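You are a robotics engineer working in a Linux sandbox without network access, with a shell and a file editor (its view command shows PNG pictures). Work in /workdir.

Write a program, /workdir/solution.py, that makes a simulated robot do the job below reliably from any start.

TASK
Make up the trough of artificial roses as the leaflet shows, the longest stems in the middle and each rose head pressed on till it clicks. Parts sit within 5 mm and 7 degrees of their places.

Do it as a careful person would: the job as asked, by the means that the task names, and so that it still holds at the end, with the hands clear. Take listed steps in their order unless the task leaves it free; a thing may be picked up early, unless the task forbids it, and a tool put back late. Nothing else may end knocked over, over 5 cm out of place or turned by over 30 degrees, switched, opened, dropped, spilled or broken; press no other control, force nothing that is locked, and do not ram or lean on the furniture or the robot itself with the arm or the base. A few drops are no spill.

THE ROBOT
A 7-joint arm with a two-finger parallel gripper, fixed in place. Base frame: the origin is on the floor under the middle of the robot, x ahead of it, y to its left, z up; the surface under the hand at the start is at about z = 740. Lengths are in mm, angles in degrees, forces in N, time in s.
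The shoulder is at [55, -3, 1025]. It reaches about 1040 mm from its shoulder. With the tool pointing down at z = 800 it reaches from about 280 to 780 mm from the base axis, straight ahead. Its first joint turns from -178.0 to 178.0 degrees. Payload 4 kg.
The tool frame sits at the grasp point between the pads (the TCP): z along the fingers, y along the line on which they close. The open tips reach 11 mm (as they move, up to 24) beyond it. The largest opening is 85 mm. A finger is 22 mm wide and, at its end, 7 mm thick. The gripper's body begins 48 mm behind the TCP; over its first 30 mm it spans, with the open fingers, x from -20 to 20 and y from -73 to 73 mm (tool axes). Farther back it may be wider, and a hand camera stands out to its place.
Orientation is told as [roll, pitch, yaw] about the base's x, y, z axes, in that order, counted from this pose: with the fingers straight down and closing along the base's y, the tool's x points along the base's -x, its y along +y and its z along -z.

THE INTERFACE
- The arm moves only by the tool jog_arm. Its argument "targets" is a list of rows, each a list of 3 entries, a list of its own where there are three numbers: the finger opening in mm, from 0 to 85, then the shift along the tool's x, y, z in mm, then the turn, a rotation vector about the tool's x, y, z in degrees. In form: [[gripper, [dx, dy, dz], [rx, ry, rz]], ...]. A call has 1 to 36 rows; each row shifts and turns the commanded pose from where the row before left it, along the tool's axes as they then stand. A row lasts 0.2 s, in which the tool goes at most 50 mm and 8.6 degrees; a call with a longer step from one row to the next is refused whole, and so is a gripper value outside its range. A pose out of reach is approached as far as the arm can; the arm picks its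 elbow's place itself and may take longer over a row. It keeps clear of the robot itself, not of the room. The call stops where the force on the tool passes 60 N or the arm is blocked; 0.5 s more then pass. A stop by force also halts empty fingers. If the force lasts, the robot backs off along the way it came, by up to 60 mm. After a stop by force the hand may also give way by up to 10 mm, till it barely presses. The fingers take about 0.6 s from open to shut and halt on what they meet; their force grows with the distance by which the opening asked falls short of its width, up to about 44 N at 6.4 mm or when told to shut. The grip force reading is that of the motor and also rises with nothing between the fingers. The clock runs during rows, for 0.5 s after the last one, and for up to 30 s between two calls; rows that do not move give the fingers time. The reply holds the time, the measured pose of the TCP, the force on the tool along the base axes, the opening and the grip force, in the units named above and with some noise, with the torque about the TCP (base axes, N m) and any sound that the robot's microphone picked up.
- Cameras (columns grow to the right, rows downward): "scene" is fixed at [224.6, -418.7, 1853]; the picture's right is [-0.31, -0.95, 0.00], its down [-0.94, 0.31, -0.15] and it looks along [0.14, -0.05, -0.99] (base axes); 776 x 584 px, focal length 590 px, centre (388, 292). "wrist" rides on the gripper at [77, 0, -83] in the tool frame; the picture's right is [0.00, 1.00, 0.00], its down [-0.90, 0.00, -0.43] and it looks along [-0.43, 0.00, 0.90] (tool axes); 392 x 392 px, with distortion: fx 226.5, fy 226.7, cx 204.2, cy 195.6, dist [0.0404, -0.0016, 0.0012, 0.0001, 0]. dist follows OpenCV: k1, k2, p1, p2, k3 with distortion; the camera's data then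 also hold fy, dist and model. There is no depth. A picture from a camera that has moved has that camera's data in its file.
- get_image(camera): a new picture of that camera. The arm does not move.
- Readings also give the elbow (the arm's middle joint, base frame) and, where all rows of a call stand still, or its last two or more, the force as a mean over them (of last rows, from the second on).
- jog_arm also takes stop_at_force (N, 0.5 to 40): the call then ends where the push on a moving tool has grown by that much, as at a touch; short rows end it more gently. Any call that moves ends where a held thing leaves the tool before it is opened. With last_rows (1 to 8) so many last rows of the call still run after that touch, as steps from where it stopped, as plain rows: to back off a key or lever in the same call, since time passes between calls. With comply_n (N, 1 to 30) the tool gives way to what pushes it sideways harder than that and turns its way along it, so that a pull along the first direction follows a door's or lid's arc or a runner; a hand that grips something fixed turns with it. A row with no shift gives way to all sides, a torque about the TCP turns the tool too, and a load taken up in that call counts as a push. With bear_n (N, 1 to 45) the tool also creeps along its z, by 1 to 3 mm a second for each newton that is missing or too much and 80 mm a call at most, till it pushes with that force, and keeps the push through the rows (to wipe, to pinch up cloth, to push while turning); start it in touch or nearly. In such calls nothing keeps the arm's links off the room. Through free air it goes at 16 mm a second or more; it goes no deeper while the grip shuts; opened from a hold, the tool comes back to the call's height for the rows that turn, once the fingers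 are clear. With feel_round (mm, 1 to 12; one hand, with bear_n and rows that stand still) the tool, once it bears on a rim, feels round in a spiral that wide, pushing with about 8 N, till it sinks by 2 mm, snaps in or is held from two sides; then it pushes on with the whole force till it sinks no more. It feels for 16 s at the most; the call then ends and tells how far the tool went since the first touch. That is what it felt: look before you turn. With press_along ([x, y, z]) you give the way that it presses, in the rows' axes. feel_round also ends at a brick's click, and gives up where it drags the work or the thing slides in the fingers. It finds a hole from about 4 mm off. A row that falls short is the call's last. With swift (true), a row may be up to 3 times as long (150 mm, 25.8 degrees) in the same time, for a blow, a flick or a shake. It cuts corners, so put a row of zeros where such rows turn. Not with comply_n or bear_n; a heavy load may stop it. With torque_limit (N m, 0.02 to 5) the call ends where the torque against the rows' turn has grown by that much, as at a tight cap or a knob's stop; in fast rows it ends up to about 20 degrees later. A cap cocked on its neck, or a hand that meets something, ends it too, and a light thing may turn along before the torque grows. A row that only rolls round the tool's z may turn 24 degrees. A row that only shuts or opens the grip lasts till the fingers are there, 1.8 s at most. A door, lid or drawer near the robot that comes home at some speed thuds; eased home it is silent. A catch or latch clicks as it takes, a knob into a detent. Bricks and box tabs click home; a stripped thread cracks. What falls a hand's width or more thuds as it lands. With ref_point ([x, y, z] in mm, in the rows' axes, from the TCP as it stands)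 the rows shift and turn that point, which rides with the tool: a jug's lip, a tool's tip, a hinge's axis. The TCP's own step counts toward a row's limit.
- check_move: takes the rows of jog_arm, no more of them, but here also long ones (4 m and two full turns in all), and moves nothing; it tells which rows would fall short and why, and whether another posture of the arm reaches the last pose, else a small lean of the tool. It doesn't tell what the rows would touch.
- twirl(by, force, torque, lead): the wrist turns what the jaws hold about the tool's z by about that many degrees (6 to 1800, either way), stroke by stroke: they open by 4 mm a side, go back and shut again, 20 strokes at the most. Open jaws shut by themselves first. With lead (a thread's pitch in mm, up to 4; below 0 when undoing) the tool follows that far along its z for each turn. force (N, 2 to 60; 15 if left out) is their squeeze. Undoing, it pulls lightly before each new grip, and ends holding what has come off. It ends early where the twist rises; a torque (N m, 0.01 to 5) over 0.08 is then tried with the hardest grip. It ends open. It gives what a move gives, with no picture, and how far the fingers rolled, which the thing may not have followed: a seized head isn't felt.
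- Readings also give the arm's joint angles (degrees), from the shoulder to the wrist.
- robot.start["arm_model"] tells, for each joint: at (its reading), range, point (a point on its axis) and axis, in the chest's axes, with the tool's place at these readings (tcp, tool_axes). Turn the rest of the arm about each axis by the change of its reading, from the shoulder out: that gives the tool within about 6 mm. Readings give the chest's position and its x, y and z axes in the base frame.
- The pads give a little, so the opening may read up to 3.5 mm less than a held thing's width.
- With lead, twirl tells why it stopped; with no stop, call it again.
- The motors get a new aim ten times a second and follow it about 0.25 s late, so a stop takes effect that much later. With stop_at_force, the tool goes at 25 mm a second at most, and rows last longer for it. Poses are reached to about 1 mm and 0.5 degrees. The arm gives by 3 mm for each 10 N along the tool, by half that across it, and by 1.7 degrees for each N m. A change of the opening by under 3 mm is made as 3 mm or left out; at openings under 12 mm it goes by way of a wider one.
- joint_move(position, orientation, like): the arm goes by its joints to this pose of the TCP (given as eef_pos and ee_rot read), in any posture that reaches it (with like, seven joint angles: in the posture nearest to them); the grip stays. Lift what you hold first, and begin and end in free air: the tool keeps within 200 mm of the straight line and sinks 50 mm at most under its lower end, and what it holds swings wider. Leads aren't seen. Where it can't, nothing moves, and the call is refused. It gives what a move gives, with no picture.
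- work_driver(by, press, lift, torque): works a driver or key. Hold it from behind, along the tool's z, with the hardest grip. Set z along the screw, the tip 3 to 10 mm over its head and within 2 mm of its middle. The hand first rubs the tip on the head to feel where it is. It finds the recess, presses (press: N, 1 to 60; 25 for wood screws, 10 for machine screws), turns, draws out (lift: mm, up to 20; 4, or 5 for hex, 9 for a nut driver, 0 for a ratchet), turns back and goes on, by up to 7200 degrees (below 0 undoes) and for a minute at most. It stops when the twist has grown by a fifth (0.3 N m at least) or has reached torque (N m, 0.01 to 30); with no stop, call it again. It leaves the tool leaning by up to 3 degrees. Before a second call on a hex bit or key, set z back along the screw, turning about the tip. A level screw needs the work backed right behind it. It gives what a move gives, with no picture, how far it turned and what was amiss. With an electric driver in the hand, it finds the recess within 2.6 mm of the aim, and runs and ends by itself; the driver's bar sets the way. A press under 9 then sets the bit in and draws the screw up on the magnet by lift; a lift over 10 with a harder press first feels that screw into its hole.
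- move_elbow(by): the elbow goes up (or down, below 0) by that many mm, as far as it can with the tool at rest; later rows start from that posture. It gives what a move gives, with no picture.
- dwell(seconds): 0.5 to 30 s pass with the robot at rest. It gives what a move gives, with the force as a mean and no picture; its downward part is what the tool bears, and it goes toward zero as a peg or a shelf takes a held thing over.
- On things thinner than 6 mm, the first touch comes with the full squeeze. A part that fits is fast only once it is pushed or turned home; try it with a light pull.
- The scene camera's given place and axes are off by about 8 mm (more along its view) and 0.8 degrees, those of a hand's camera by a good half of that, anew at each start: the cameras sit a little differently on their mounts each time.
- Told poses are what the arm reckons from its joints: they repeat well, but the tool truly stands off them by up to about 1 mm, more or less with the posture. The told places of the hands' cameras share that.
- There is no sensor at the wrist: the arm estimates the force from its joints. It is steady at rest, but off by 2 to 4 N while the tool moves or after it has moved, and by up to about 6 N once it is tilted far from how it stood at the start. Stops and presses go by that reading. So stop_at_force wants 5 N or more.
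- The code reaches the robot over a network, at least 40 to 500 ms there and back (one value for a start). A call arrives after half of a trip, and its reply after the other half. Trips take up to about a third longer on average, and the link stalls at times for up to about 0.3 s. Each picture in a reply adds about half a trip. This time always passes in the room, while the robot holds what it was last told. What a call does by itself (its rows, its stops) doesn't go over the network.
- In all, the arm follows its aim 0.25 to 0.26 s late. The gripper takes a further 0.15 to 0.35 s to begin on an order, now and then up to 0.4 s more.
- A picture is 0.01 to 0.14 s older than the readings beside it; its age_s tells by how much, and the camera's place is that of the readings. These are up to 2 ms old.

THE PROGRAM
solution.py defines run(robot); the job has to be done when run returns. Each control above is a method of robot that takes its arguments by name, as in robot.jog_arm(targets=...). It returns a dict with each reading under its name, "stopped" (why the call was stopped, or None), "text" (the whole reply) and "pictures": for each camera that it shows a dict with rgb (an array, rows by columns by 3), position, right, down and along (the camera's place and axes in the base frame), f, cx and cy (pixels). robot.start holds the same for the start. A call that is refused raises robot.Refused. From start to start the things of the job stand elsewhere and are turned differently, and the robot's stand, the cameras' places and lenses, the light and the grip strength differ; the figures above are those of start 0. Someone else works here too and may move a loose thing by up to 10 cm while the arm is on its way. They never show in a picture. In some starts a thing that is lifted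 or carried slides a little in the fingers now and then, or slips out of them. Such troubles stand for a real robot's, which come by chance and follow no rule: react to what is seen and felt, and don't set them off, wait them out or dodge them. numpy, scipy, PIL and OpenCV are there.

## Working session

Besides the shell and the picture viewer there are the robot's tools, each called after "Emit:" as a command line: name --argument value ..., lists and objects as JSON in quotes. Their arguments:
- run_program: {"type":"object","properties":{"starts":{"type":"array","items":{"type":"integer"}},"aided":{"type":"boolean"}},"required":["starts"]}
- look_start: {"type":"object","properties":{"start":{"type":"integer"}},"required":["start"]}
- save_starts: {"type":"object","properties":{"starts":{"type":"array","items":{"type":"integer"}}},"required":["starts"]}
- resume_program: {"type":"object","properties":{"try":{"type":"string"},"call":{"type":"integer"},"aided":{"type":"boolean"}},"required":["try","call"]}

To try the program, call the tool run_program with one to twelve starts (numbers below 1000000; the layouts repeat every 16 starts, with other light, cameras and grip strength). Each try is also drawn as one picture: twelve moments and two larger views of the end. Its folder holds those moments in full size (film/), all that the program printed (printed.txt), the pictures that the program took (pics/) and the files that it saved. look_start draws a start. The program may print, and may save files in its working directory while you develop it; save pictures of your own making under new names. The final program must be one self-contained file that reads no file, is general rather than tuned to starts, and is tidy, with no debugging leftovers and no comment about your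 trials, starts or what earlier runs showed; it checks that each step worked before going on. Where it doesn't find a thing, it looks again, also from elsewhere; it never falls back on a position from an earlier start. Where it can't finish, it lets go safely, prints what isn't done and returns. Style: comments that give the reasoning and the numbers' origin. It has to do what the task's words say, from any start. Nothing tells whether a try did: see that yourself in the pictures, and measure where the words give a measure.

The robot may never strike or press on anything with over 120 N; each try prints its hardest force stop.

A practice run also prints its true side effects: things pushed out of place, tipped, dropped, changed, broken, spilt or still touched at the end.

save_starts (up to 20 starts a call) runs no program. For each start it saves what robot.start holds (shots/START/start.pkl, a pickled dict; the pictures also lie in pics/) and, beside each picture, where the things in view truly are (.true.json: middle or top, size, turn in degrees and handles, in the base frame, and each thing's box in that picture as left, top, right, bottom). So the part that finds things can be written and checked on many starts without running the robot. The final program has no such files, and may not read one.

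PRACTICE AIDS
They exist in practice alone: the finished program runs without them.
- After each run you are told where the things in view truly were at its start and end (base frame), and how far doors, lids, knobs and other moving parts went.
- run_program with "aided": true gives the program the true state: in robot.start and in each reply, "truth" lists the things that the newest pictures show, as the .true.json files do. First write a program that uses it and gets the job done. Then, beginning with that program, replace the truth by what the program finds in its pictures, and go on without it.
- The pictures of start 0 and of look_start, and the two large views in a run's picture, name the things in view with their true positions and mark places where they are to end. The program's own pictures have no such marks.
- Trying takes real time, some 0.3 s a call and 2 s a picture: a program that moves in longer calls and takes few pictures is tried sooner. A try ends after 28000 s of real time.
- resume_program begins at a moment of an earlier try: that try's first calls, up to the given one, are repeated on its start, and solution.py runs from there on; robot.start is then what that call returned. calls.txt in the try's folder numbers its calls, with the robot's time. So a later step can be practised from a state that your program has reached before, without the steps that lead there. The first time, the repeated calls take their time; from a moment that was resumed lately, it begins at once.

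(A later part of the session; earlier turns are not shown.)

```bash
cd /workdir && cat dev/parts/30_view.py; cat dev/lib.py; cat dev/debug.py
```

```text
# ---------------------------------------------------------------------------------------------
# Pictures
# ---------------------------------------------------------------------------------------------
# Hue range, least and most saturation of each material, once the table top is balanced to grey.
COLOURS = {
    "pink": (-40, -8, 0.28, 1), "clay": (3, 20, 0.40, 1), "wood": (22, 42, 0.16, 0.55),
    "yellow": (35, 52, 0.50, 1), "olive": (76, 107, 0.28, 1), "leaf": (112, 155, 0.20, 1),
    "green": (62, 160, 0.18, 1), "any": (-60, 160, 0.14, 1),
}


def grown(mask, pixels):
    return cv2.dilate(np.uint8(mask), cv2.getStructuringElement(cv2.MORPH_ELLIPSE, (2 * pixels + 1,) * 2)) > 0


def camera_pose(picture):
    R = np.column_stack([picture["right"], picture["down"], picture["along"]])
    return Pose(picture["position"], Rotation.from_matrix(R).as_matrix())


def table_grey(rgb):
    """The colour of the table top: that of the brighter of the nearly colourless pixels."""
    smooth = cv2.GaussianBlur(rgb.astype(np.float32), (0, 0), 1)
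    high, low = smooth.max(axis=2), smooth.min(axis=2)
    plain = high - low < 0.3 * high
    return np.median(smooth[plain & (high >= np.percentile(high[plain], 80))], axis=0)


class View:
    """A picture with its camera. fix is the true camera's pose within the told one."""

    def __init__(self, picture, grey=None, fix=Pose(), opening=None):
        self.told, self.fix, self.opening = camera_pose(picture), fix, opening
        self.focal = np.array([picture["f"], picture.get("fy", picture["f"])])
        self.centre = np.array([picture["cx"], picture["cy"]])
        self.dist = np.array(picture.get("dist", np.zeros(5)), float)
        self.raw = picture["rgb"]
        self.screens = []                       # the shape of what the hand held
        self.size = np.array(self.raw.shape[1::-1])
        self.balance(table_grey(self.raw) if grey is None else grey)

    def balance(self, grey):
        self.rgb = cv2.GaussianBlur((self.raw / grey).astype(np.float32), (0, 0), 0.7)
        self.masks = {}

    @property
    def pose(self):
        return self.told @ self.fix

    @property
    def greenness(self):
        """About 0 on grey and on wood, 0.12 on a stem. It is linear, so blur does not shift its edges."""
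        return self.rgb @ np.float32([-0.5, 1, -0.5])

    def mask(self, colour):
        if colour in self.masks:
            return self.masks[colour]
        if colour == "moss":                    # a stem in front of wood looks olive too, but is narrow
            found = ndimage.binary_opening(self.mask("olive"), np.ones((9, 9)))
            found = grown(found, 3) & self.mask("green")
        elif colour == "stem":
            beside = grown(self.mask("moss"), 2) & grown(~self.mask("green"), 3)
            found = self.mask("green") & ~beside & (self.mask("leaf") | ~self.mask("moss"))
        else:
            hue, saturation, value = cv2.split(cv2.cvtColor(self.rgb, cv2.COLOR_RGB2HSV))
            low, high, least, most = COLOURS[colour]
            found = (((hue - low) % 360 <= high - low) & (saturation >= least) & (saturation <= most)
                     & (saturation * value > 0.03))
            if colour in ("green", "any"):      # blurred into the light table, a thin stem is too pale for that
                found |= (self.greenness > 0.05) & ~grown(self.mask("yellow"), 2)
            found &= self.unmasked()
        self.masks[colour] = found
        return found

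    def unmasked(self):
        """The pixels that the gripper does not cover."""
        if "hand" not in self.masks:
            covered = np.zeros(self.raw.shape[:2], np.uint8)
            if self.opening is not None:
                mount = NOMINAL_MOUNT @ self.fix
                for part in gripper_outline(self.opening):
                    hull = cv2.convexHull(np.int32(self.pixels(mount.local(part)) + 0.5))
                    cv2.fillConvexPoly(covered, hull, 1)
            self.masks["hand"] = ~grown(covered, 2)
        return self.masks["hand"]

    def pixels(self, local):
        """Columns and rows of points given in the camera's frame; far off for those behind it."""
        x, y = np.moveaxis(np.clip(local[..., :2] / np.maximum(local[..., 2:], 1e-3), -3, 3), -1, 0)
        k1, k2, p1, p2, _ = self.dist
        r2 = x * x + y * y
        radial = 1 + np.minimum(r2, 3) * (k1 + k2 * np.minimum(r2, 3))
        bent = [x * radial + 2 * p1 * x * y + p2 * (r2 + 2 * x * x),
                y * radial + 2 * p2 * x * y + p1 * (r2 + 2 * y * y)]
        return np.stack(bent, axis=-1) * self.focal + self.centre

    def project(self, points):
        return self.pixels(self.pose.local(points))

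    def rays(self, pixels):
        matrix = np.array([[self.focal[0], 0, self.centre[0]], [0, self.focal[1], self.centre[1]], [0, 0, 1]])
        flat = cv2.undistortPoints(np.vstack([pixels, self.centre])[:, None], matrix, self.dist)[:-1, 0]
        return unit(np.c_[flat, np.ones(len(flat))] @ self.pose.R.T)

    def on_level(self, pixels, z):
        """Where the pixels' rays meet the height z."""
        rays, eye = self.rays(pixels), self.pose.p
        return eye + rays * ((z - eye[2]) / np.minimum(rays[:, 2], -0.02))[:, None]

    def scale(self, points):
        """Pixels for each mm at these points."""
        return self.focal[0] / np.maximum(self.pose.local(points)[..., 2], 1)

    def at(self, image, pixels, outside=0):
        """The image's values at the nearest pixels."""
        index = np.rint(pixels).astype(int)
        inside = np.all((index >= 2) & (index < self.size - 2), axis=-1)
        index = index * inside[..., None]
        return np.where(inside, image[index[..., 1], index[..., 0]], outside)

    def shows(self, pixels):
        return self.at(self.unmasked(), pixels, False)

    def sample(self, image, pixels):
        return ndimage.map_coordinates(image, [pixels[..., 1], pixels[..., 0]], order=1, mode="nearest")

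    def normals(self, points, along, outward):
        """In the picture: the points, and unit normals of their edges that point outward."""
        here = self.project(points)
        normal = unit(self.project(points + 0.5 * along) - here)[:, ::-1] * [1, -1]
        return here, normal * np.sign(np.sum(normal * (self.project(points + 0.5 * outward) - here), -1))[:, None]

    def steepest_fall(self, image, here, normal, reach, least):
        """Looks up to reach px either way along each normal for the place where the image falls most.

        Gives the offsets in px, NaN where there is no fall of at least least per px.
        """
        steps = np.arange(-reach - 1.5, reach + 1.51, 0.5)
        lines = here[:, None] + steps[:, None] * normal[:, None]
        beside = normal[:, None, ::-1] * [1, -1]
        profile = np.mean([self.sample(image, lines + k * beside) for k in (-1, 0, 1)], axis=0)
        fall = -ndimage.gaussian_filter1d(profile, 1.4, axis=1, order=1, mode="nearest") * 2
        best = 2 + np.argmax(fall[:, 2:-2] * (1 - 0.3 * (steps[2:-2] / reach) ** 2), axis=1)
        before, peak, after = (fall[np.arange(len(best)), best + k] for k in (-1, 0, 1))
        offset = steps[best] + 0.25 * np.clip((before - after) / np.minimum(before - 2 * peak + after, -1e-9), -2, 2)
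        good = (peak > least) & (np.abs(offset) < reach) & self.shows(here + offset[:, None] * normal)
        return np.where(good, offset, np.nan)


NOMINAL_MOUNT = Pose((77, 0, -83.4), axes((-0.4305, 0, 0.9026), EY))


def gripper_outline(opening):
    """Corner sets, in the tool frame, of convex parts that cover what the camera sees of the gripper."""
    half, tip = opening / 2, finger_tip(opening)

    def prism(width, profile):
        return np.array([(x, y, z) for x in (-width, width) for y, z in profile])

    parts = [prism(11, [(half, tip), (half + 7.5, tip), (half, tip - 38), (half + 7.5, tip - 38)]),
             prism(14, [(half + 7, tip - 8), (half + 20, tip - 35), (half + 7, tip - 38)]),
             prism(20, [(half + 1, tip - 40), (half + 14, tip - 37), (half + 34, tip - 48), (70, -75), (7, -77)])]
    return parts + [part * [1, -1, 1] for part in parts] + [prism(20, [(-30, -62), (30, -62), (-30, -75), (30, -75)])]


def edge_points(corners, spacing, margin=3):
    """Points round a flat convex polygon, with the edge's direction and the outward direction."""
    corners, rows = np.array(corners, float), []
    for a, b in zip(corners, np.roll(corners, -1, axis=0)):
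        along, middle = unit(b - a), (a + b) / 2 - corners.mean(axis=0)
        for s in np.linspace(margin, norm(b - a) - margin, max(2, int(norm(b - a) / spacing))):
            rows.append([a + s * along, along, unit(middle - (middle @ along) * along)])
    return np.moveaxis(np.array(rows), 1, 0)


def rectangle(x0, x1, y0, y1, z):
    return [(x0, y0, z), (x1, y0, z), (x1, y1, z), (x0, y1, z)]


def solve(residuals, x, give, scale):
    """Least squares in px that gives little weight to errors beyond scale.

    give tells how far from 0 each unknown may well be; that holds those that the pictures don't.
    """
    hold = 1 / np.square(give)
    for _ in range(5):
        errors = residuals(x)
        slopes = np.column_stack([(residuals(x + 0.01 * e) - errors) / 0.01 for e in np.eye(len(x))])
        weighed = slopes.T / (1 + (errors / scale) ** 2)
        x = x - np.linalg.solve(weighed @ slopes + np.diag(hold), weighed @ errors + hold * x)
    return x


class Edges:
    """Edge points of a model, matched with the edges in one picture."""

    def __init__(self, view, pose, image, outline, reach, least=0.012):
        points, along, outward = outline
        here, normal = view.normals(pose(points), along @ pose.R.T, outward @ pose.R.T)
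        offset = view.steepest_fall(image, here, normal, reach, least)
        found = np.isfinite(offset)
        self.view, self.expected = view, np.count_nonzero(view.shows(here))
        self.points, self.normal = points[found], normal[found]
        self.pixels = here[found] + offset[found, None] * self.normal

    def errors(self, pose):
        return np.sum((self.view.project(pose(self.points)) - self.pixels) * self.normal, axis=-1)


def agreement(edges, pose, bias=0.0):
    """The share of the edge points in view that lie within 0.7 px of an edge in the picture."""
    close = sum(np.count_nonzero(np.abs(e.errors(pose) + bias) < 0.7) for e in edges)
    return close / max(sum(e.expected for e in edges), 8)


def fit(thing, views, reaches, give, pivot=None):
    """Moves a thing so that its outline meets the pictures' edges; gives the agreement.

    give is along and about the axes of the pose pivot, which is the thing's own if left out.
    Blur makes dark things a little slimmer, which is not to be taken for distance: that is the
    seventh unknown, in px.
    """
    pivot = pivot or thing.pose
    rest, x = pivot.inverse() @ thing.pose, np.zeros(7)
    for reach in reaches:
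        edges = [e for view in views for e in thing.edges(view, reach)]
        x = solve(lambda x: np.concatenate([e.errors(pivot.nudged(x) @ rest) for e in edges]) + x[6],
                  x, (*give, thing.BLUR), reach / 4)
        thing.pose = pivot.nudged(x) @ rest
    return agreement(edges, thing.pose, x[6])


def agreement_from_two_sides(thing, views, least):
    """The agreement that pictures from two sides of a round thing both reach, since one gives no depth.

    least is how many edge points each of them should show.
    """
    rated = [(np.count_nonzero(np.abs(e.errors(thing.pose)) < 1.1) / max(e.expected, least),
              np.cross(view.pose.p - thing.pose.p, thing.pose.z)) for view in views for e in thing.edges(view, 2)]
    return max((min(a, b) for (a, one), (b, other) in itertools.combinations(rated, 2)
                if 20 < angle(one, other) < 160), default=0)


def grid(*ranges):
    return np.stack(np.meshgrid(*ranges, indexing="ij"), axis=-1).astype(float)


def hidden(points, eye, shapes, reach=150):
    """Which points the shapes within reach of them hide from the eye."""
    sight = points[..., None, :] + unit(eye - points)[..., None, :] * np.arange(5, reach, 7)[:, None]
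    return np.any([shape.distance(sight).min(axis=-1) < 1 for shape in shapes + [Slab(0)]], axis=0)


class Witnesses:
    """What several pictures say about where things of one colour are."""

    def __init__(self, views, colour, rim=np.inf):
        # A pixel says 1 on that colour, -1 on grey ground, and 0 on anything else, which may hide it.
        # Wood and clay hide nothing above the trough's rim, so there is a second map for up there.
        # A pixel of slack covers the arm's own error of about 1 mm.
        self.views, self.colour, self.rim, self.maps = views, colour, rim, []
        for view in views:
            others = view.mask("any"), view.mask("green") | view.mask("pink") | view.mask("yellow")
            empty = [-np.int8(~grown(other, 1) & view.unmasked()) for other in others]
            self.maps.append(np.where(grown(view.mask(colour), 1), np.int8(1), empty))

    def verdicts(self, points):
        pixels = (view.project(points) for view in self.views)
        return np.array([np.where(points[..., 2] > self.rim, view.at(high, at), view.at(low, at))
                         for view, at, (low, high) in zip(self.views, pixels, self.maps)])

    def presence(self, points, least=2):
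        """1 where enough pictures agree on something, else -1 where any shows empty space, else 0.

        From afar a shaft is 2 px wide and may blur away, so two more pictures outvote one that misses it.
        """
        verdicts = self.verdicts(points)
        seen, missed = np.sum(verdicts > 0, axis=0), np.sum(verdicts < 0, axis=0)
        return np.where(seen >= least + 2 * missed, 1, -np.int8(missed > 0))

    def support(self, points):
        """From -1 to 1: how well the points keep within that colour's exact outlines."""
        total, count = 0, 0
        for view in self.views:
            pixels = view.project(points)
            inside, other = view.at(view.mask(self.colour), pixels), view.at(view.mask("any"), pixels)
            total = total + np.where(inside, 1, np.where(other, 0, -1)) * view.shows(pixels)
            count = count + view.shows(pixels)
        return total / np.maximum(count, 2)

    def explain(self, centres, radii):
        """What these balls cover no longer speaks for anything else."""
        for view, image in zip(self.views, self.maps):
            covered = np.zeros(image.shape[1:], np.uint8)
            for pixel, radius in zip(view.project(centres), radii * view.scale(centres)):
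                cv2.circle(covered, np.int32(pixel + 0.5).tolist(), int(min(radius, 60) + 2.5), 1, -1)
            image[(covered > 0) & (image > 0)] = 0


def best_rectangle(image, size, ring, yaws):
    """Where in the image a rectangle's inside is highest over a ring round it: (score, cell, yaw)."""
    reach = int(np.hypot(*size) / 2 + ring) + 1
< truncated lines 304-305 >
...r yaw in yaws:
        out = (np.abs(cells @ turn(UP, yaw)[:2, :2]) - np.array(size) / 2).max(axis=-1)
        inside, outside = (out <= 0) & (out > -4 * ring), (out > 0) & (out <= ring)
        score = cv2.filter2D(np.float32(image), -1, np.float32(inside / inside.sum() - outside / outside.sum()),
                             borderType=cv2.BORDER_CONSTANT)
        found.append((score.max(), np.unravel_index(score.argmax(), score.shape), yaw))
    return max(found)
import glob,pickle,sys,os
D=os.path.dirname(os.path.abspath(__file__))
for f in sorted(glob.glob(D+'/parts/*.py')): exec(compile(open(f).read(),f,'exec'),globals())
sys.path.insert(0,D)
from mont import mont
def load(s):
    d=pickle.load(open(f'{D}/../data/s{s}.pkl','rb'))
    grey=np.median([table_grey(L['pic']['rgb']) for L in d['log'][:7]],0)
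    V=[View(L['pic'],grey,opening=L['reply']['opening']) for L in d['log']]
    for v,L in zip(V,d['log']):
        v.tool=Pose(L['reply']['eef_pos'],Rotation.from_euler('xyz',L['reply']['ee_rot'],degrees=True).as_matrix()@TOOL_AT_ZERO)
    return d,V,Pose(*d['K'])
def draw(v,pts=(),scale=2,col=(0,255,255),im=None,px=False):
    if im is None: im=cv2.resize(np.clip(v.raw[:,:,::-1]*1.3,0,255).astype(np.uint8),None,fx=scale,fy=scale,interpolation=cv2.INTER_CUBIC)
    if len(pts):
        for q in (pts if px else v.project(np.array(pts))).reshape(-1,2):
            if np.all(np.isfinite(q)) and np.all(np.abs(q)<2000): cv2.circle(im,tuple(np.int32(((q+0.5)*scale-0.5)*16)),12,col,-1,cv2.LINE_AA,4)
    return im
def loadrun(name):
    d=pickle.load(open(f'{D}/../runs/{name}/log.pkl','rb')); L=d['log'][-1]
    V=[View(l['pic'],L['grey'],Pose(*L['fix']),l['reply']['opening']) for l in d['log']]
    for v,l in zip(V,d['log']):
        if 'zeros' in l: v.screws=l['screws']; v.told=Pose().nudged(L['zeros']@v.screws)@v.told
        v.tool=v.told@NOMINAL_MOUNT.inverse(); v.reply=l['reply']; v.truth=l.get('truth')
        v.read=Pose(l['reply']['eef_pos'],Rotation.from_euler('xyz',l['reply']['ee_rot'],degrees=True).as_matrix()@TOOL_AT_ZERO)
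    return d,V
def truths(d,word): return [t for t in d['start']['truth'] if word in t['name']]
def centre(th):
    if isinstance(th,Stem): return th.pose((0,0,th.length/2))
    if isinstance(th,Block): return th.pose.p
    return th.pose((0,0,22))
def compare(things,T):
    out=[]
    for th in things:
        t=min(T,key=lambda t:norm(centre(th)-t['centre']))
        out.append(f"{th.name[:4]}{'' if t['name']==th.name else '!!'+t['name']} d{norm(centre(th)-t['centre']):.1f} t{angle(th.pose.z,UP):.0f}/{t['tilt']:.0f} q{getattr(th,'q',0):.2f} s{np.round(getattr(th,'s',0),2 if isinstance(th,Block) else 0)}")
    return f'{len(things)}/{len(T)} '+' | '.join(out)
def thing_of(s):
    k,p,R,x=s; P=Pose(p,R)
    return Trough(P) if k=='Trough' else Block(P) if k=='Block' else Stem(P,x) if k=='Stem' else Head(P,x,749.0)
def topmap(K,sets,size=(700,500),scale=1):
    im=np.zeros((size[1]*2*scale//1,size[0]*2*scale//1,3),np.uint8)
    for pts,col in sets:
        for q in K.local(pts): cv2.circle(im,(int((q[0]+size[0])*scale),int((size[1]-q[1])*scale)),1,col,-1)
    return im
def show_edges(v,th,reach=3,scale=2,im=None):
    im=draw(v,scale=scale,im=im)
    for e in th.edges(v,reach):
        if len(e.points): draw(v,th.pose(e.points),scale,(0,255,255),im); draw(v,e.pixels,scale,(255,0,255),im,px=True)
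    return im
def loadjob(name,call=None):
    d,V=loadrun(name); S=d['saves'][call if call is not None else max(d['saves'])]
    class R: start=d['start']
    job=Job(R); sc=job.scene
    job.eye.fix,job.eye.grey=Pose(*S['fix']),S['grey']; job.arm.mount=NOMINAL_MOUNT@job.eye.fix
    sc.table,sc.trough,sc.loose,sc.known=S['table'],thing_of(S['trough'][0]),[thing_of(x) for x in S['loose']],True
    sc.blocks,sc.stems,sc.heads=[{k:thing_of(v) for k,v in q.items()} for q in S['placed']]
    sc.clutter,sc.berth=[Cloud(S['clutter'],4)],[Cloud(S['berth'],20)]
    sc.fixed=[Slab(sc.table)]+[Box(Pose(p,R),2*h) for p,R,h in S['fixed']]
    sc.board=sc.fixed[1]; sc.fence=[Outside(Box(sc.trough.pose,(1400,1540,4000)))]
    return d,V,job


# ---- development hooks
import pickle, time, traceback, os
LOG = []; NOTES = []; _snap = Eye.snap; _run = run; TRUTH = {}; CALLS = [0]; TRACK = []
def note(*a):
    NOTES.append(f"[{CALLS[0]}|p{len(LOG) - 1}] " + " ".join(str(x) for x in a))
class Counted:
    def __init__(self, robot):
        self.robot, self.start, self.Refused = robot, robot.start, robot.Refused
    def __getattr__(self, name):
        def call(**kw):
            reply = getattr(self.robot, name)(**kw); CALLS[0] += 1
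            TRACK.append((CALLS[0], name, reply.get('truth'), {k: reply.get(k) for k in ('clock', 'eef_pos', 'ee_rot', 'opening', 'force', 'grip_force', 'wrist_torque', 'joint angles')}))
            if name == 'get_image': TRUTH['pic'] = reply
            elif reply['stopped'] or 'heard' in reply['text'] or name not in ('jog_arm', 'move_elbow'):
                note(name, reply['stopped'], np.round(reply['force']), reply['eef_pos'], reply['opening'], [l for l in reply['text'].splitlines() if l.startswith('heard')])
            return reply
        return call
def snap(self):
    view = _snap(self); reply = TRUTH['pic']
    LOG.append(dict(pic=reply["pictures"]["wrist"], reply={k: v for k, v in self.arm.reply.items() if k != 'pictures'},
                    truth=reply.get('truth'), fix=(self.fix.p, self.fix.R), grey=self.grey, zeros=self.arm.zeros, screws=view.screws))
    view.n = len(LOG) - 1
    return view
Eye.snap = snap
def centre_of(th):
    return th.pose((0, 0, th.length / 2 if isinstance(th, Stem) else 22 if isinstance(th, Head) else -23 if isinstance(th, Trough) else 0))
def versus(th, truth=None):
    T = [t for t in truth or TRUTH.get('pic', {}).get('truth') or [] if th.name.split()[-1] in t['name']]
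    if not T: return f"{th.name} {centre_of(th).round(1)} t{angle(th.pose.z, UP):.1f}"
    t = min(T, key=lambda t: norm(centre_of(th) - t['centre']))
    return f"{th.name}{'' if th.name in t['name'] else '!!' + t['name']} err{(centre_of(th) - t['centre']).round(1)} t{angle(th.pose.z, UP):.1f}/{t['tilt']}"
def state(things):
    return [(type(t).__name__, t.pose.p, t.pose.R, getattr(t, 'length', getattr(t, 'colour', None))) for t in things]
FITS = []
_measure = Scene.measure
def measure(self, thing, views, *a, **k):
    before = thing.pose
    FITS.append(dict(views=[v.n for v in views], before=state([thing]), scene=state([self.trough] + self.loose + self.placed)))
    try:
        q = _measure(self, thing, views, *a, **k)
    except Setback:
        note('measure FAILED', len(FITS) - 1, [v.n for v in views], versus(thing)); raise
    FITS[-1]['after'] = state([thing])
    note('measure', len(FITS) - 1, [v.n for v in views], versus(thing), f'q{q:.2f} moved {norm(thing.pose.p - before.p):.1f}')
    return q
Scene.measure = measure
_survey = Scene.survey
def survey(self):
    try:
        _survey(self)
    finally:
        surveyed(self)
def surveyed(self):
    if not self.clutter: return
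    truth = {(t['name'], *t['centre']): t for l in LOG[-25:] for t in l['truth'] or []}
    note('survey table', round(self.table, 1), 'zeros', self.arm.zeros.round(2), 'missing', self.missing(''), *['\n    ' + versus(t, list(truth.values())) for t in [self.trough] + self.loose])
    FITS.append(dict(survey=state([self.trough] + self.loose + self.placed), clutter=self.clutter[0].points, fixed=[(b.pose.p, b.pose.R, b.half) for b in self.fixed[1:]]))
Scene.survey = survey
_gauge = Hand.gauge
def gauge(self, view, *a):
    before = self.in_hand
    FITS.append(dict(views=[view.n], in_hand=(before.p, before.R), held=state([self.held]), scene=state([self.scene.trough] + self.scene.loose + self.scene.placed)))
    q = _gauge(self, view, *a)
    d = self.in_hand @ before.inverse()
    note('gauge', len(FITS) - 1, versus(self.held), f'q{q:.2f}', 'tip moved', (self.in_hand.p - before.p).round(1), Pose().turn_to(d).round(1))
    return q
Hand.gauge = gauge
_lower = Hand.lower
def lower(self, end, *a, **k):
    left = _lower(self, end, *a, **k); note('lower left', round(left, 1), 'force', self.arm.force.round(1)); return left
Hand.lower = lower
_choose = Hand.choose_grip
def choose_grip(self, thing, grips, ends, pose=None):
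    t = time.process_time(); r = _choose(self, thing, grips, ends, pose)
    if pose is None: note('grip', thing.name, np.round(r[0]), r[1] and (r[1].p.round(), round(angle(r[1].z, -UP))), r[2:], f'{time.process_time() - t:.1f}s')
    return r
Hand.choose_grip = choose_grip
def checkpoint(name):
    inner = getattr(Job, name)
    def step(self, place):
        sc = self.scene
        note('=====', name, place, 'clock', self.arm.reply['clock'])
        SAVES[CALLS[0]] = dict(step=(name, place), table=sc.table, trough=state([sc.trough]), loose=state(sc.loose), fix=(self.eye.fix.p, self.eye.fix.R), grey=self.eye.grey, zeros=self.arm.zeros,
            placed=[{k: state([v])[0] for k, v in d.items()} for d in (sc.blocks, sc.stems, sc.heads)], clutter=sc.clutter[0].points, berth=sc.berth[0].points,
            fixed=[(b.pose.p, b.pose.R, b.half) for b in sc.fixed[1:]], opening=self.arm.opening)
        return inner(self, place)
    step.__name__ = name
    setattr(Job, name, step)
_lean = Scene.measure_lean
def lean(self, hole, views=()):
    n = len(LOG); stem = self.stems[hole]
    try: _lean(self, hole, views)
    finally:
        top = stem.pose((0, 0, stem.length + 11))
        note('lean', hole, [v.n for v in views], '+%d' % (len(LOG) - n), versus(stem), 'off', level(top - self.hole(hole)).round(1)[:2],
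             [(np.subtract(t['centre'], top)).round(1)[:2].tolist() for t in LOG[-1]['truth'] or [] if 'head' in t['name'] and norm(np.subtract(t['centre'], top)) < 15])
Scene.measure_lean = lean
_confirm = Scene._shows_block
def confirm(self, thing, views, *a, **k):
    t = copy.copy(thing); q = _confirm(self, thing, views); t.screens = self.shapes(thing)
    note('confirm', [v.n for v in views], versus(thing), q, 'q%.2f' % t.refine(views), 'off', (t.pose.p - thing.pose.p).round(1)); return q
Scene._shows_block = confirm
_bloom = Scene._shows_bloom
def bloom(self, head, views):
    q = _bloom(self, head, views); note('bloom', [v.n for v in views], versus(head), q); return q
Scene._shows_bloom = bloom
_shows = Head.shows_in
def shows(self, view):
    disc = self.pose([radius * heading(a) + 28 * UP for radius in (0, 4, 8, 12) for a in range(0, 360, 15)])
    b = view.unmasked() & ~view.mask("any") if self.colour == "white" else view.mask(self.colour)
    note('shows', self.colour, round(float(view.at(b, view.project(disc)).mean()), 2)); return _shows(self, view)
Head.shows_in = shows
_print = print
def print(*a):
    note('PRINT', *a); _print(*a)
def thing_of(s):
    k, p, R, x = s; P = Pose(p, R)
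    return Trough(P) if k == 'Trough' else Block(P) if k == 'Block' else Stem(P, x) if k == 'Stem' else Head(P, x, 749.0)
def resumed(robot):
    name, call = open('/workdir/dev/resume.txt').read().split()
    old = pickle.load(open(f'/workdir/runs/{name}/log.pkl', 'rb')); S = old['saves'][int(call)]
    robot.start = {**old['start'], **robot.start, 'arm_model': old['start']['arm_model']}; CALLS[0] = int(call)
    job = Job(robot); sc = job.scene
    job.eye.fix, job.eye.grey = Pose(*S['fix']), S['grey']; job.arm.mount = NOMINAL_MOUNT @ job.eye.fix; job.arm.opening = S['opening']
    sc.table, sc.trough, sc.loose, sc.known = S['table'], thing_of(S['trough'][0]), [thing_of(x) for x in S['loose']], True
    sc.blocks, sc.stems, sc.heads = [{k: thing_of(v) for k, v in d.items()} for d in S['placed']]
    sc.clutter, sc.berth = [Cloud(S['clutter'], 4)], [Cloud(S['berth'], 20)]
    job.arm.zeros = S.get('zeros', np.zeros(7)); job.arm.aim = job.arm.pose; sc.fence = [Outside(Box(sc.trough.pose, (1400, 1540, 4000)))]
    sc.fixed = [Slab(sc.table)] + [Box(Pose(p, R), 2 * h) for p, R, h in S['fixed']]; sc.board = sc.fixed[1]
    if os.path.exists('/workdir/dev/trial.py'):
        exec(open('/workdir/dev/trial.py').read(), globals() | dict(job=job))
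    else:
        job.work()
SAVES = {}
_seat = Job.seat_block; TUMBLES = [None]
def seat_block(self, bay):
    if os.path.exists('/workdir/dev/tumble.txt'):
        if TUMBLES[0] is None: TUMBLES[0] = 1 + int(abs(self.arm.robot.start['eef_pos'][0]) * 10) % 2; note('TUMBLES', TUMBLES)
        if TUMBLES[0]:
            TUMBLES[0] -= 1
            blocks = [b for b in self.scene.loose if isinstance(b, Block)]
            b = min(blocks, key=lambda b: norm(b.pose.p) + 1000 * (b.pose.z[2] > 0.7))
            b.pose = b.pose.nudged((0, 0, 0, 180, 0, 0)); self.hand.tumble(b); self.arm.grip(OPEN); self.scene.known = False
            return
    _seat(self, bay)
    if os.path.exists('/workdir/dev/tumble.txt') and len(self.scene.blocks) == 2: self.steps = lambda: []
Job.seat_block = seat_block
# practice only: open the fingers in mid-carry, to test the recovery
DROPS = dict(plan=None, rows=None, count={})
_follow, _pick = Arm.follow, Hand.pick
def pick(self, thing, *a):
    if os.path.exists('/workdir/dev/drop.txt'):
        if DROPS['plan'] is None:
            seed, *kinds = open('/workdir/dev/drop.txt').read().split()
            DROPS['rng'] = rng = np.random.default_rng([int(seed), int(abs(self.arm.robot.start['eef_pos'][0]) * 10)])
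            DROPS['plan'] = {(k, int(n)) for k in set(kinds) for n in rng.choice(2 if k == 'Block' else 6, kinds.count(k), replace=False)}
        kind = type(thing).__name__; n = DROPS['count'][kind] = DROPS['count'].get(kind, -1) + 1
        if (kind, n) in DROPS['plan']: DROPS['rows'] = int(DROPS['rng'].integers(5, 24)); DROPS['width'] = thing.WIDTH
    return _pick(self, thing, *a)
def follow(self, poses, **options):
    if DROPS['rows'] is None or self.load is None or options or len(poses) < 2: return _follow(self, poses, **options)
    if DROPS['rows'] > len(poses):
        DROPS['rows'] -= len(poses); return _follow(self, poses)
    _follow(self, poses[:DROPS['rows']]); DROPS['rows'] = None
    self.opening = DROPS['width'] + 6.0; _follow(self, [self.aim] * 5)
    note('DROPPED at', self.aim.p.round(), [(t['name'], t['centre'], t['tilt']) for t in self.robot.get_image(camera='wrist')['truth'] if t.get('tilt', 0) > 10])
    return 'DROPPED'
Hand.pick, Arm.follow = pick, follow
for _n in ('seat_block', 'plant_stem', 'press_head', 'set_plumb'): checkpoint(_n)
def run(robot):
    t = time.process_time(); w = time.time()
    try:
        robot = Counted(robot)
        resumed(robot) if robot.start['clock'] > 0 else _run(robot)
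    except Exception:
        print('CRASH', traceback.format_exc()[-420:])
    pickle.dump(dict(log=LOG, start=robot.start, fits=FITS, saves=SAVES, track=TRACK), open('log.pkl', 'wb'))
    open('notes.txt', 'w').write('\n'.join(NOTES) + '\n')
    print('pics', len(LOG), 'calls', CALLS[0], 'cpu', round(time.process_time() - t), 'wall', round(time.time() - w), 'clock', LOG and LOG[-1]['reply']['clock'])
```

```bash
cd /workdir && cat dev/parts/40_eye.py; sed -n 1,140p dev/parts/50_things.py
```

```text
# ---------------------------------------------------------------------------------------------
# The hand camera: where to look from, its calibration, and depth from three pictures
# ---------------------------------------------------------------------------------------------
def finger_outline(opening):
    """Edges of the open fingers in the tool frame, each directed from its light to its dark side."""
    half, tip = opening / 2, finger_tip(opening)
    lines = [((-11, 0, -6), (-11, 0, -33), EX, 12), ((-6, 0, -0.86), (5, 0, -0.86), -UP, 4),
             ((11, 1.35, -6), (11, 1.35, -35), -EY, 12), ((11, 6.48, -18), (11, 6.48, -35), EY, 8),
             ((9, 0, -1.92), (9, 1.5, -1.92), -UP, 2), ((11, 2.6, -38.39), (11, 5.4, -38.39), -UP, 3)]
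    rows = np.array([[point + (0, half, tip), unit(np.subtract(b, a)), dark]
                     for a, b, dark, count in lines for point in np.linspace(a, b, count)])
    return np.moveaxis(np.vstack([rows, rows * [1, -1, 1]]), 1, 0)


class Eye:
    """Takes pictures with the hand camera from places that the arm can safely reach."""

    def __init__(self, robot, arm):
        self.robot, self.arm = robot, arm
        self.grey, self.fix, self.last = None, Pose(), None

    def snap(self):
        view = View(self.robot.get_image(camera="wrist")["pictures"]["wrist"], self.grey, self.fix, self.arm.gap)
        view.screws = self.arm.screws()
        view.told = self.arm.righted(view.told, view.screws)
        # The picture tells where the tool has come to rest; the next moves count from there.
        view.tool = self.arm.aim = view.told @ NOMINAL_MOUNT.inverse()
        if self.arm.load is not None:
            view.screens = [Cloud(view.tool(self.arm.load[:, :3]), 11)]
        self.last = view
        return view

    def foresee(self, tool):
        """The last picture's camera, as it would stand with the tool at that pose."""
        view = copy.copy(self.last)
        view.told = tool @ NOMINAL_MOUNT
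        return view

    def look(self, target, distance, tilts, shapes, earlier=(), axis=None, screens=(), roll=None, toward=None):
        """Takes a picture of the target points, from a direction unlike the earlier pictures'.

        tilts are the angles from the vertical to choose from. For a long thing, give its axis:
        then only the direction round that counts. screens are shapes that could hide the target.
        roll (of the last joint) and toward (the direction to the camera) are wishes.
        """
        arm, target = self.arm, np.atleast_2d(target)
        middle = target.mean(axis=0)
        backs = unit(np.array([heading(a) * np.sin(np.radians(t)) + UP * np.cos(np.radians(t))
                               for t in tilts for a in range(0, 360, 20)]))
        across = (lambda v: unit(v)) if axis is None else (lambda v: unit(np.cross(v, axis)))
        worth = np.zeros(len(backs))
        for view in earlier:
            likeness = across(backs) @ across(view.pose.p - middle)
            likeness = np.abs(likeness) if axis is not None else np.maximum(likeness, 0)
            worth += 1200 * (likeness ** 4 + (likeness > 0.995))    # the same picture again tells nothing
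        if axis is not None:
            worth += 500 * (backs @ axis) ** 2
        if screens:
            worth += 2500 * hidden(target, (middle + distance * backs)[:, None], screens).mean(axis=1)
        if toward is not None:
            worth += 25 * angle(backs, toward)
        # The fingers fill the picture's lower corners, so the target goes 4 to 20 degrees above its middle.
        rays = [arm.mount.R @ (0, -np.sin(np.radians(a)), np.cos(np.radians(a))) for a in (4, 12, 20)]
        spins = Rotation.from_euler("z", range(0, 360, 20), degrees=True).as_matrix()
        turns = np.array([spin @ axes(ray, EX).T for ray in rays for spin in spins])
        R = np.concatenate([axes(-back, EX) @ turns for back in backs])
        for farther in (1, 1.25, 1.6, 2.1):
            p = np.repeat(middle + farther * distance * backs, len(turns), axis=0) - R @ arm.mount.p
            ease = arm.ease(p, R)
            cost = np.repeat(worth, len(turns)) + arm.effort(p, R) + 15 * np.maximum(15 - ease, 0)
            if roll is not None:
                cost += 10 * np.abs(arm.roll(p, R) - roll)
            order = [k for k in np.argsort(cost) if ease[k] > 2]
            for batch in (order[at:at + 40] for at in range(0, len(order), 40)):
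                clear = arm.clearance(p[batch], R[batch], shapes, load=arm.load) > 22
                for k in np.array(batch)[clear][:1]:
                    if arm.travel(Pose(p[k], R[k]), shapes, must=False):
                        return self.snap()
        raise Setback("there is no place to look from")

    def around(self, count, target, distance, tilts, shapes, earlier=(), **wishes):
        """The earlier pictures and count more."""
        views = list(earlier)
        for _ in range(count):
            views.append(self.look(target, distance, tilts, shapes, views, **wishes))
        return views

    def triple(self, target, distance, tilts, shapes, **wishes):
        """Three pictures for relief(), 45 mm apart; the steps lead back toward the robot."""
        views = [self.look(target, distance, tilts, shapes, **wishes)]
        start, inward = self.arm.aim, unit(level(self.arm.shoulder - self.arm.aim.p))
        for side in (45, -45):
            self.arm.line(start.shifted(turn(UP, side) @ inward * 45))
            views.append(self.snap())
        return views

    def calibrate(self, views, trough):
        """Finds how the camera truly sits and how the joints misread; tells whether the edges then agree.

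        The trough's rim, seen with the arm in different postures, must stay in one place, and
        the fingers must show where they are known to be.
        """
        self.grey = np.median([table_grey(view.raw) for view in views], axis=0)
        for view in views:
            view.balance(self.grey)
        hand = copy.copy(views[0])
        hand.told, hand.opening, hand.masks = NOMINAL_MOUNT, None, {}
        fingers = np.mean([view.rgb.mean(axis=2) for view in views], axis=0)
        outline = finger_outline(views[0].opening)
        # The camera may sit 10 mm off, 20 px at the fingers: first try every shift, in steps of 1 mm.
        hand.fix, shifts = Pose(), grid(*[np.arange(-16, 17)] * 3).reshape(-1, 1, 3)
        normal = hand.normals(*outline)[1]
        pixels = hand.pixels(NOMINAL_MOUNT.local(outline[0]) - shifts)
        fall = hand.at(fingers, pixels - normal) - hand.at(fingers, pixels + normal)
        x = np.r_[shifts[np.clip(fall, -0.05, 0.05).sum(axis=1).argmax(), 0], np.zeros(16)]
        start, told = trough.pose, [view.told for view in views]

        def adopt(x):
            self.fix = hand.fix = Pose().nudged(x[:6])
            trough.pose, self.arm.zeros = start.nudged(x[6:12]), x[12:]
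            for view, pose in zip(views, told):
                view.fix, view.told = self.fix, self.arm.righted(pose, view.screws)

        def residuals(x):
            adopt(x)
            return np.concatenate([e.errors(trough.pose) for e in rim] + [3 * own.errors(Pose())])

        for reach in (9, 7, 5, 4, 3, 3, 2, 2):
            adopt(x)
            rim = [e for view in views for e in trough.edges(view, reach)]
            own = Edges(hand, Pose(), fingers, outline, 2.5, 0.01)
            # 0.05 degrees at a joint make the millimetre by which the tool may be off.
            x = solve(residuals, x, (8, 8, 8, 1, 1, 1) + trough.GIVE + (0.05,) * 7, reach / 4)
            for view in views:
                view.masks = {}
        adopt(x)
        agreed = min(agreement(rim, trough.pose), agreement([own], Pose())) > 0.6
        if not agreed:
            adopt(0 * x)
        self.arm.mount, self.arm.aim = NOMINAL_MOUNT @ self.fix, self.last.told @ NOMINAL_MOUNT.inverse()
        return agreed


def relief(views):
    """Points on patterned surfaces, and their colours' names, from three pictures taken close together.

    The other two are warped onto the first for one depth after another; a pixel's depth is the
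    one at which its surroundings match both.
    """
    first = views[0]
    matrix = np.array([[first.focal[0], 0, first.centre[0]], [0, first.focal[1], first.centre[1]], [0, 0, 1]])
    images = [cv2.undistort(np.sqrt(view.rgb.mean(axis=2)), matrix, view.dist) for view in views]
    shown = [cv2.undistort(np.float32(view.unmasked()), matrix, view.dist) for view in views]

    def mean(image):
        return cv2.blur(image, (7, 7))

    def spread(image):
        return np.sqrt(np.maximum(mean(image * image) - mean(image) ** 2, 0) + 0.004 ** 2)

    nearness, scores = np.linspace(1 / 1200, 1 / 110, 100), []
    for w in nearness:
        matches = []
        for view, image, valid in list(zip(views, images, shown))[1:]:
            step = view.pose.inverse() @ first.pose
            warp = matrix @ (step.R + np.outer(step.p, UP) * w) @ np.linalg.inv(matrix)
            image, valid = (cv2.warpPerspective(i, warp, tuple(first.size),
                                                flags=cv2.INTER_LINEAR | cv2.WARP_INVERSE_MAP)
                            for i in (image, valid))
            match = (mean(image * images[0]) - mean(image) * mean(images[0])) / (spread(image) * spread(images[0]))
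            matches.append(np.where(mean(valid * shown[0]) > 0.999, match, 0))
        scores.append(np.minimum(*matches))
    scores = np.array(scores)
    best, top = scores.argmax(axis=0), scores.max(axis=0)
    rival = np.where(np.abs(np.arange(len(nearness))[:, None, None] - best) > 3, scores, -1).max(axis=0)
    depth = np.where((top > 0.8) & (top - rival > 0.08), best, -1).astype(np.int16)
    cv2.filterSpeckles(depth, -1, 80, 1)
    rows, columns = np.nonzero(depth > 0)
    local = np.c_[columns, rows, np.ones(len(rows))] @ np.linalg.inv(matrix).T / nearness[depth[rows, columns], None]
    names = ("green", "pink", "yellow", "clay", "wood")
    coloured = [first.at(first.mask(name), first.pixels(local), False) for name in names]
    return first.pose(local), np.select(coloured, names, "white")


# ---------------------------------------------------------------------------------------------
# The kit's parts: their measures, and how they are found in pictures
# ---------------------------------------------------------------------------------------------
def grip_at(point, spin, lean, beyond=0.0):
    """The tool's pose in a thing's frame, with the point between the fingers, beyond the TCP.

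    The tool leans from the thing's z toward the side spin, and has the camera on that side.
    """
    side, cos, sin = heading(spin), np.cos(np.radians(lean)), np.sin(np.radians(lean))
    R = axes(-cos * UP - sin * side, cos * side - sin * UP)
    return Pose(point - beyond * R[:, 2], R)


def grips_across(thing, heights, leans, depths):
    """Grips and costs for a round thing that lies: from its upper side, with the tips that much beyond its axis."""
    upper = np.degrees(np.arctan2(*thing.pose.R[2, 1::-1])) if thing.pose.z[2] > -0.9 else 0
    return [(grip_at((0, 0, height), upper + roll, lean, finger_tip(thing.WIDTH) - depth),
             0.5 * abs(roll) + 4 * (max(depths) - depth))   # deeper is safer
            for height in heights for lean in leans for roll in (0, -14, 14, -28, 28) for depth in depths]


def either_way(thing, grips):
    """The grips with the camera at either side, and upright ones preferred."""
    return [(grip.nudged((0, 0, 0, 0, 0, flip)), cost + 0.3 * angle(thing.pose.R @ grip.z, -UP))
            for grip, cost in grips for flip in (0, 180)]


class Trough:
    """Its pose is the middle of the rim, with x along it and y away from the robot."""

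    LENGTH, WIDTH, HEIGHT, DEPTH = 324, 70, 46, 38
    BAYS = (-77.15, 77.15)                      # the bays' middles; each is 150.3 by 51.7
    GIVE = (20, 20, 10, 0.001, 0.001, 5)        # it stands level
    BLUR = 0.001
    name = "trough"

    def __init__(self, pose):
        self.pose, self.screens = pose, []

    def shapes(self):
        return [Box(self.pose.shifted(-self.HEIGHT / 2 * UP), (self.LENGTH, self.WIDTH, self.HEIGHT))]

    def under(self, points):
        """Whether it stands under any of the points."""
        return np.all(np.abs(self.pose.local(points)[..., :2]) < (self.LENGTH / 2, self.WIDTH / 2), axis=-1).any()

    def edges(self, view, reach):
        """The rim's long edges and its cross edges. It is lighter in red than what lies beside it, inside and out."""
        outer = edge_points(rectangle(-162, 162, -35, 35, 0), 6)
        bays = [edge_points(rectangle(x - 75.15, x + 75.15, -25.85, 25.85, 0), 6) * [[[1]], [[1]], [[-1]]]
                for x in self.BAYS]
        outline = np.concatenate([outer] + bays, axis=1)
        points = self.pose(outline[0])
        here, normal = view.normals(points, outline[1] @ self.pose.R.T, outline[2] @ self.pose.R.T)
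        # A wall that shows as a narrow strip would blur into the edge above it.
        wall = np.sum((view.project(points - self.DEPTH * UP) - here) * normal, axis=-1)
        keep = (wall < 0.3) | (wall > 5) | (reach > 4)
        # So would the two edges of the divider, 4 thick, into each other from far off.
        keep &= (np.abs(outline[0, :, 0]) > 3) | (view.scale(points) > 1)
        keep &= ~hidden(points, view.pose.p, view.screens + self.screens)
        return [Edges(view, self.pose, view.rgb[..., 0], outline[:, keep & (outline[1, :, k] != 0)], reach, 0.02)
                for k in (0, 1)]

    def landmarks(self, bay):
        return self.pose([(self.BAYS[bay] + x, y, 0) for x in (-80, 0, 80) for y in (-30, 30)])

    def way_in(self, bay, end):
        """Poses that take a block into a bay, which leaves it under 1 mm of play, and down to the pose end.

        Tilted, it dips its lowest corner in, well clear of the walls, and draws that into the bay's
        corner by the divider. The trough is loose and gives way, which takes up 2 mm of error.
        It then comes just off the walls, which would hold it by friction, and levels out.
        """
        out = np.sign(self.BAYS[bay])
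        rest = self.pose.inverse() @ end
        corner = rest.p - Block.SIZE / 2 * (out, 1, 1)
        # The corner's distances from the two walls, its height over the rim, and how much of the tilt is left.
        stages = [(3.5, 3.5, 6, 1), (3.5, 3.5, -4.5, 1), (-1.7, -1.4, -4.5, 1), (-0.8, -0.8, -4.5, 1),
                  (-0.8, -0.8, -5.5, 0), (-0.8, -0.8, corner[2], 0)]
        return [self.pose @ Pose((corner[0] + out * x, corner[1] + y, z))
                .nudged((0, 0, 0, 9 * tilt, -4.5 * out * tilt, 0)) @ rest.shifted(-corner) for x, y, z, tilt in stages]

    def refine(self, views):
        """The long edges would fit anywhere along it, so a fair share of the cross edges has to fit too."""
        start, best = self.pose, (-1, None)
        # A wide search may take one edge of the rim for the other, so it has to do clearly better.
        for reaches, give, lead in (((3, 2, 2), 1, 0), ((9, 6, 4, 3, 2), 4, 0.15)):
            self.pose = start
            agreed = fit(self, views, reaches, (give, give, 0.3, 0.001, 0.001, 0.4 * give))
            agreed = min(agreed, 0.28 + agreement([self.edges(view, 2)[1] for view in views], self.pose))
            if agreed > best[0] + lead:
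                best = (agreed, self.pose)
            if agreed > 0.75:
                break
        agreed, self.pose = best
        return agreed

    @classmethod
    def find(cls, view, rim):
        """The trough if the picture shows all of it, and the middle of what clay colour it shows."""
        count, labels, stats, _ = cv2.connectedComponentsWithStats(np.uint8(view.mask("clay")))
        # Moss and leaves may cover most of its top.
        likely, glimpse = view.mask("clay") + 0.6 * view.mask("green"), None
        for k in sorted(range(1, count), key=lambda k: -stats[k, cv2.CC_STAT_AREA])[:5]:
            points = view.on_level(np.argwhere(labels == k)[:, ::-1], rim - cls.HEIGHT / 4)
            middle, sides, _ = cv2.minAreaRect(np.float32(points[:, :2]))
            if len(points) < 150 or norm(middle) > 1000 or min(sides) > 2 * cls.WIDTH:
                continue
            if abs(max(sides) - cls.LENGTH) < 40:
                cells = grid(*[np.arange(-200, 201, 4)] * 2, [0])[:, :, 0] + (*middle, rim - cls.HEIGHT / 4)
                score, cell, yaw = best_rectangle(view.at(likely, view.project(cells)), (82, 19), 3, range(0, 180, 2))
                x = heading(yaw) * np.sign(np.cross(heading(yaw), cells[cell])[2])
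                # Its long wall always shows, and tells best where the ends are.
                along = np.percentile((points - cells[cell]) @ x, (0.5, 99.5)).mean()
                pose = Pose(level(cells[cell]) + along * x + rim * UP, axes(UP, x))
                if score > 0.4 and view.shows(view.project(pose(rectangle(-170, 170, -35, 35, 0)))).all():
                    return cls(pose), None
            if glimpse is None:
                glimpse = np.array([*middle, rim])
        return None, glimpse


def find_board(views, ground):
    """The kit's board, 660 by 340 by 9: a dark rectangle on the light table, near the pose ground."""
    cells = ground(grid(np.arange(-600, 600, 4), np.arange(-400, 400, 4), [9]))[:, :, 0]
    looks = [view.at(np.where(view.unmasked() & ~grown(view.mask("any"), 1), view.rgb[..., 1], np.nan),
                     view.project(cells), np.nan) for view in views]
    light = np.ma.median(np.ma.masked_invalid(looks), axis=0).filled(0.55)
    _, cell, yaw = best_rectangle(np.clip(0.55 - light, -0.15, 0.15), (165, 85), 3, np.arange(-30, 31, 1.0))
    return Box(Pose(cells[cell] - 4.5 * UP, ground.R @ turn(UP, yaw)), (660, 340, 9))


def find_racks(views, board):
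    """The two wooden bars on the board, 28 by 200 by 28, in which the stems come."""
    cells = board.pose(grid(np.arange(-340, 340, 2), np.arange(-180, 180, 2), [4.5 + 28]))[:, :, 0]
    verdicts = Witnesses(views, "wood").verdicts(cells)
    wood, racks = np.where((verdicts < 0).any(axis=0), -1, (verdicts > 0).mean(axis=0)), []
    for _ in range(2):
```

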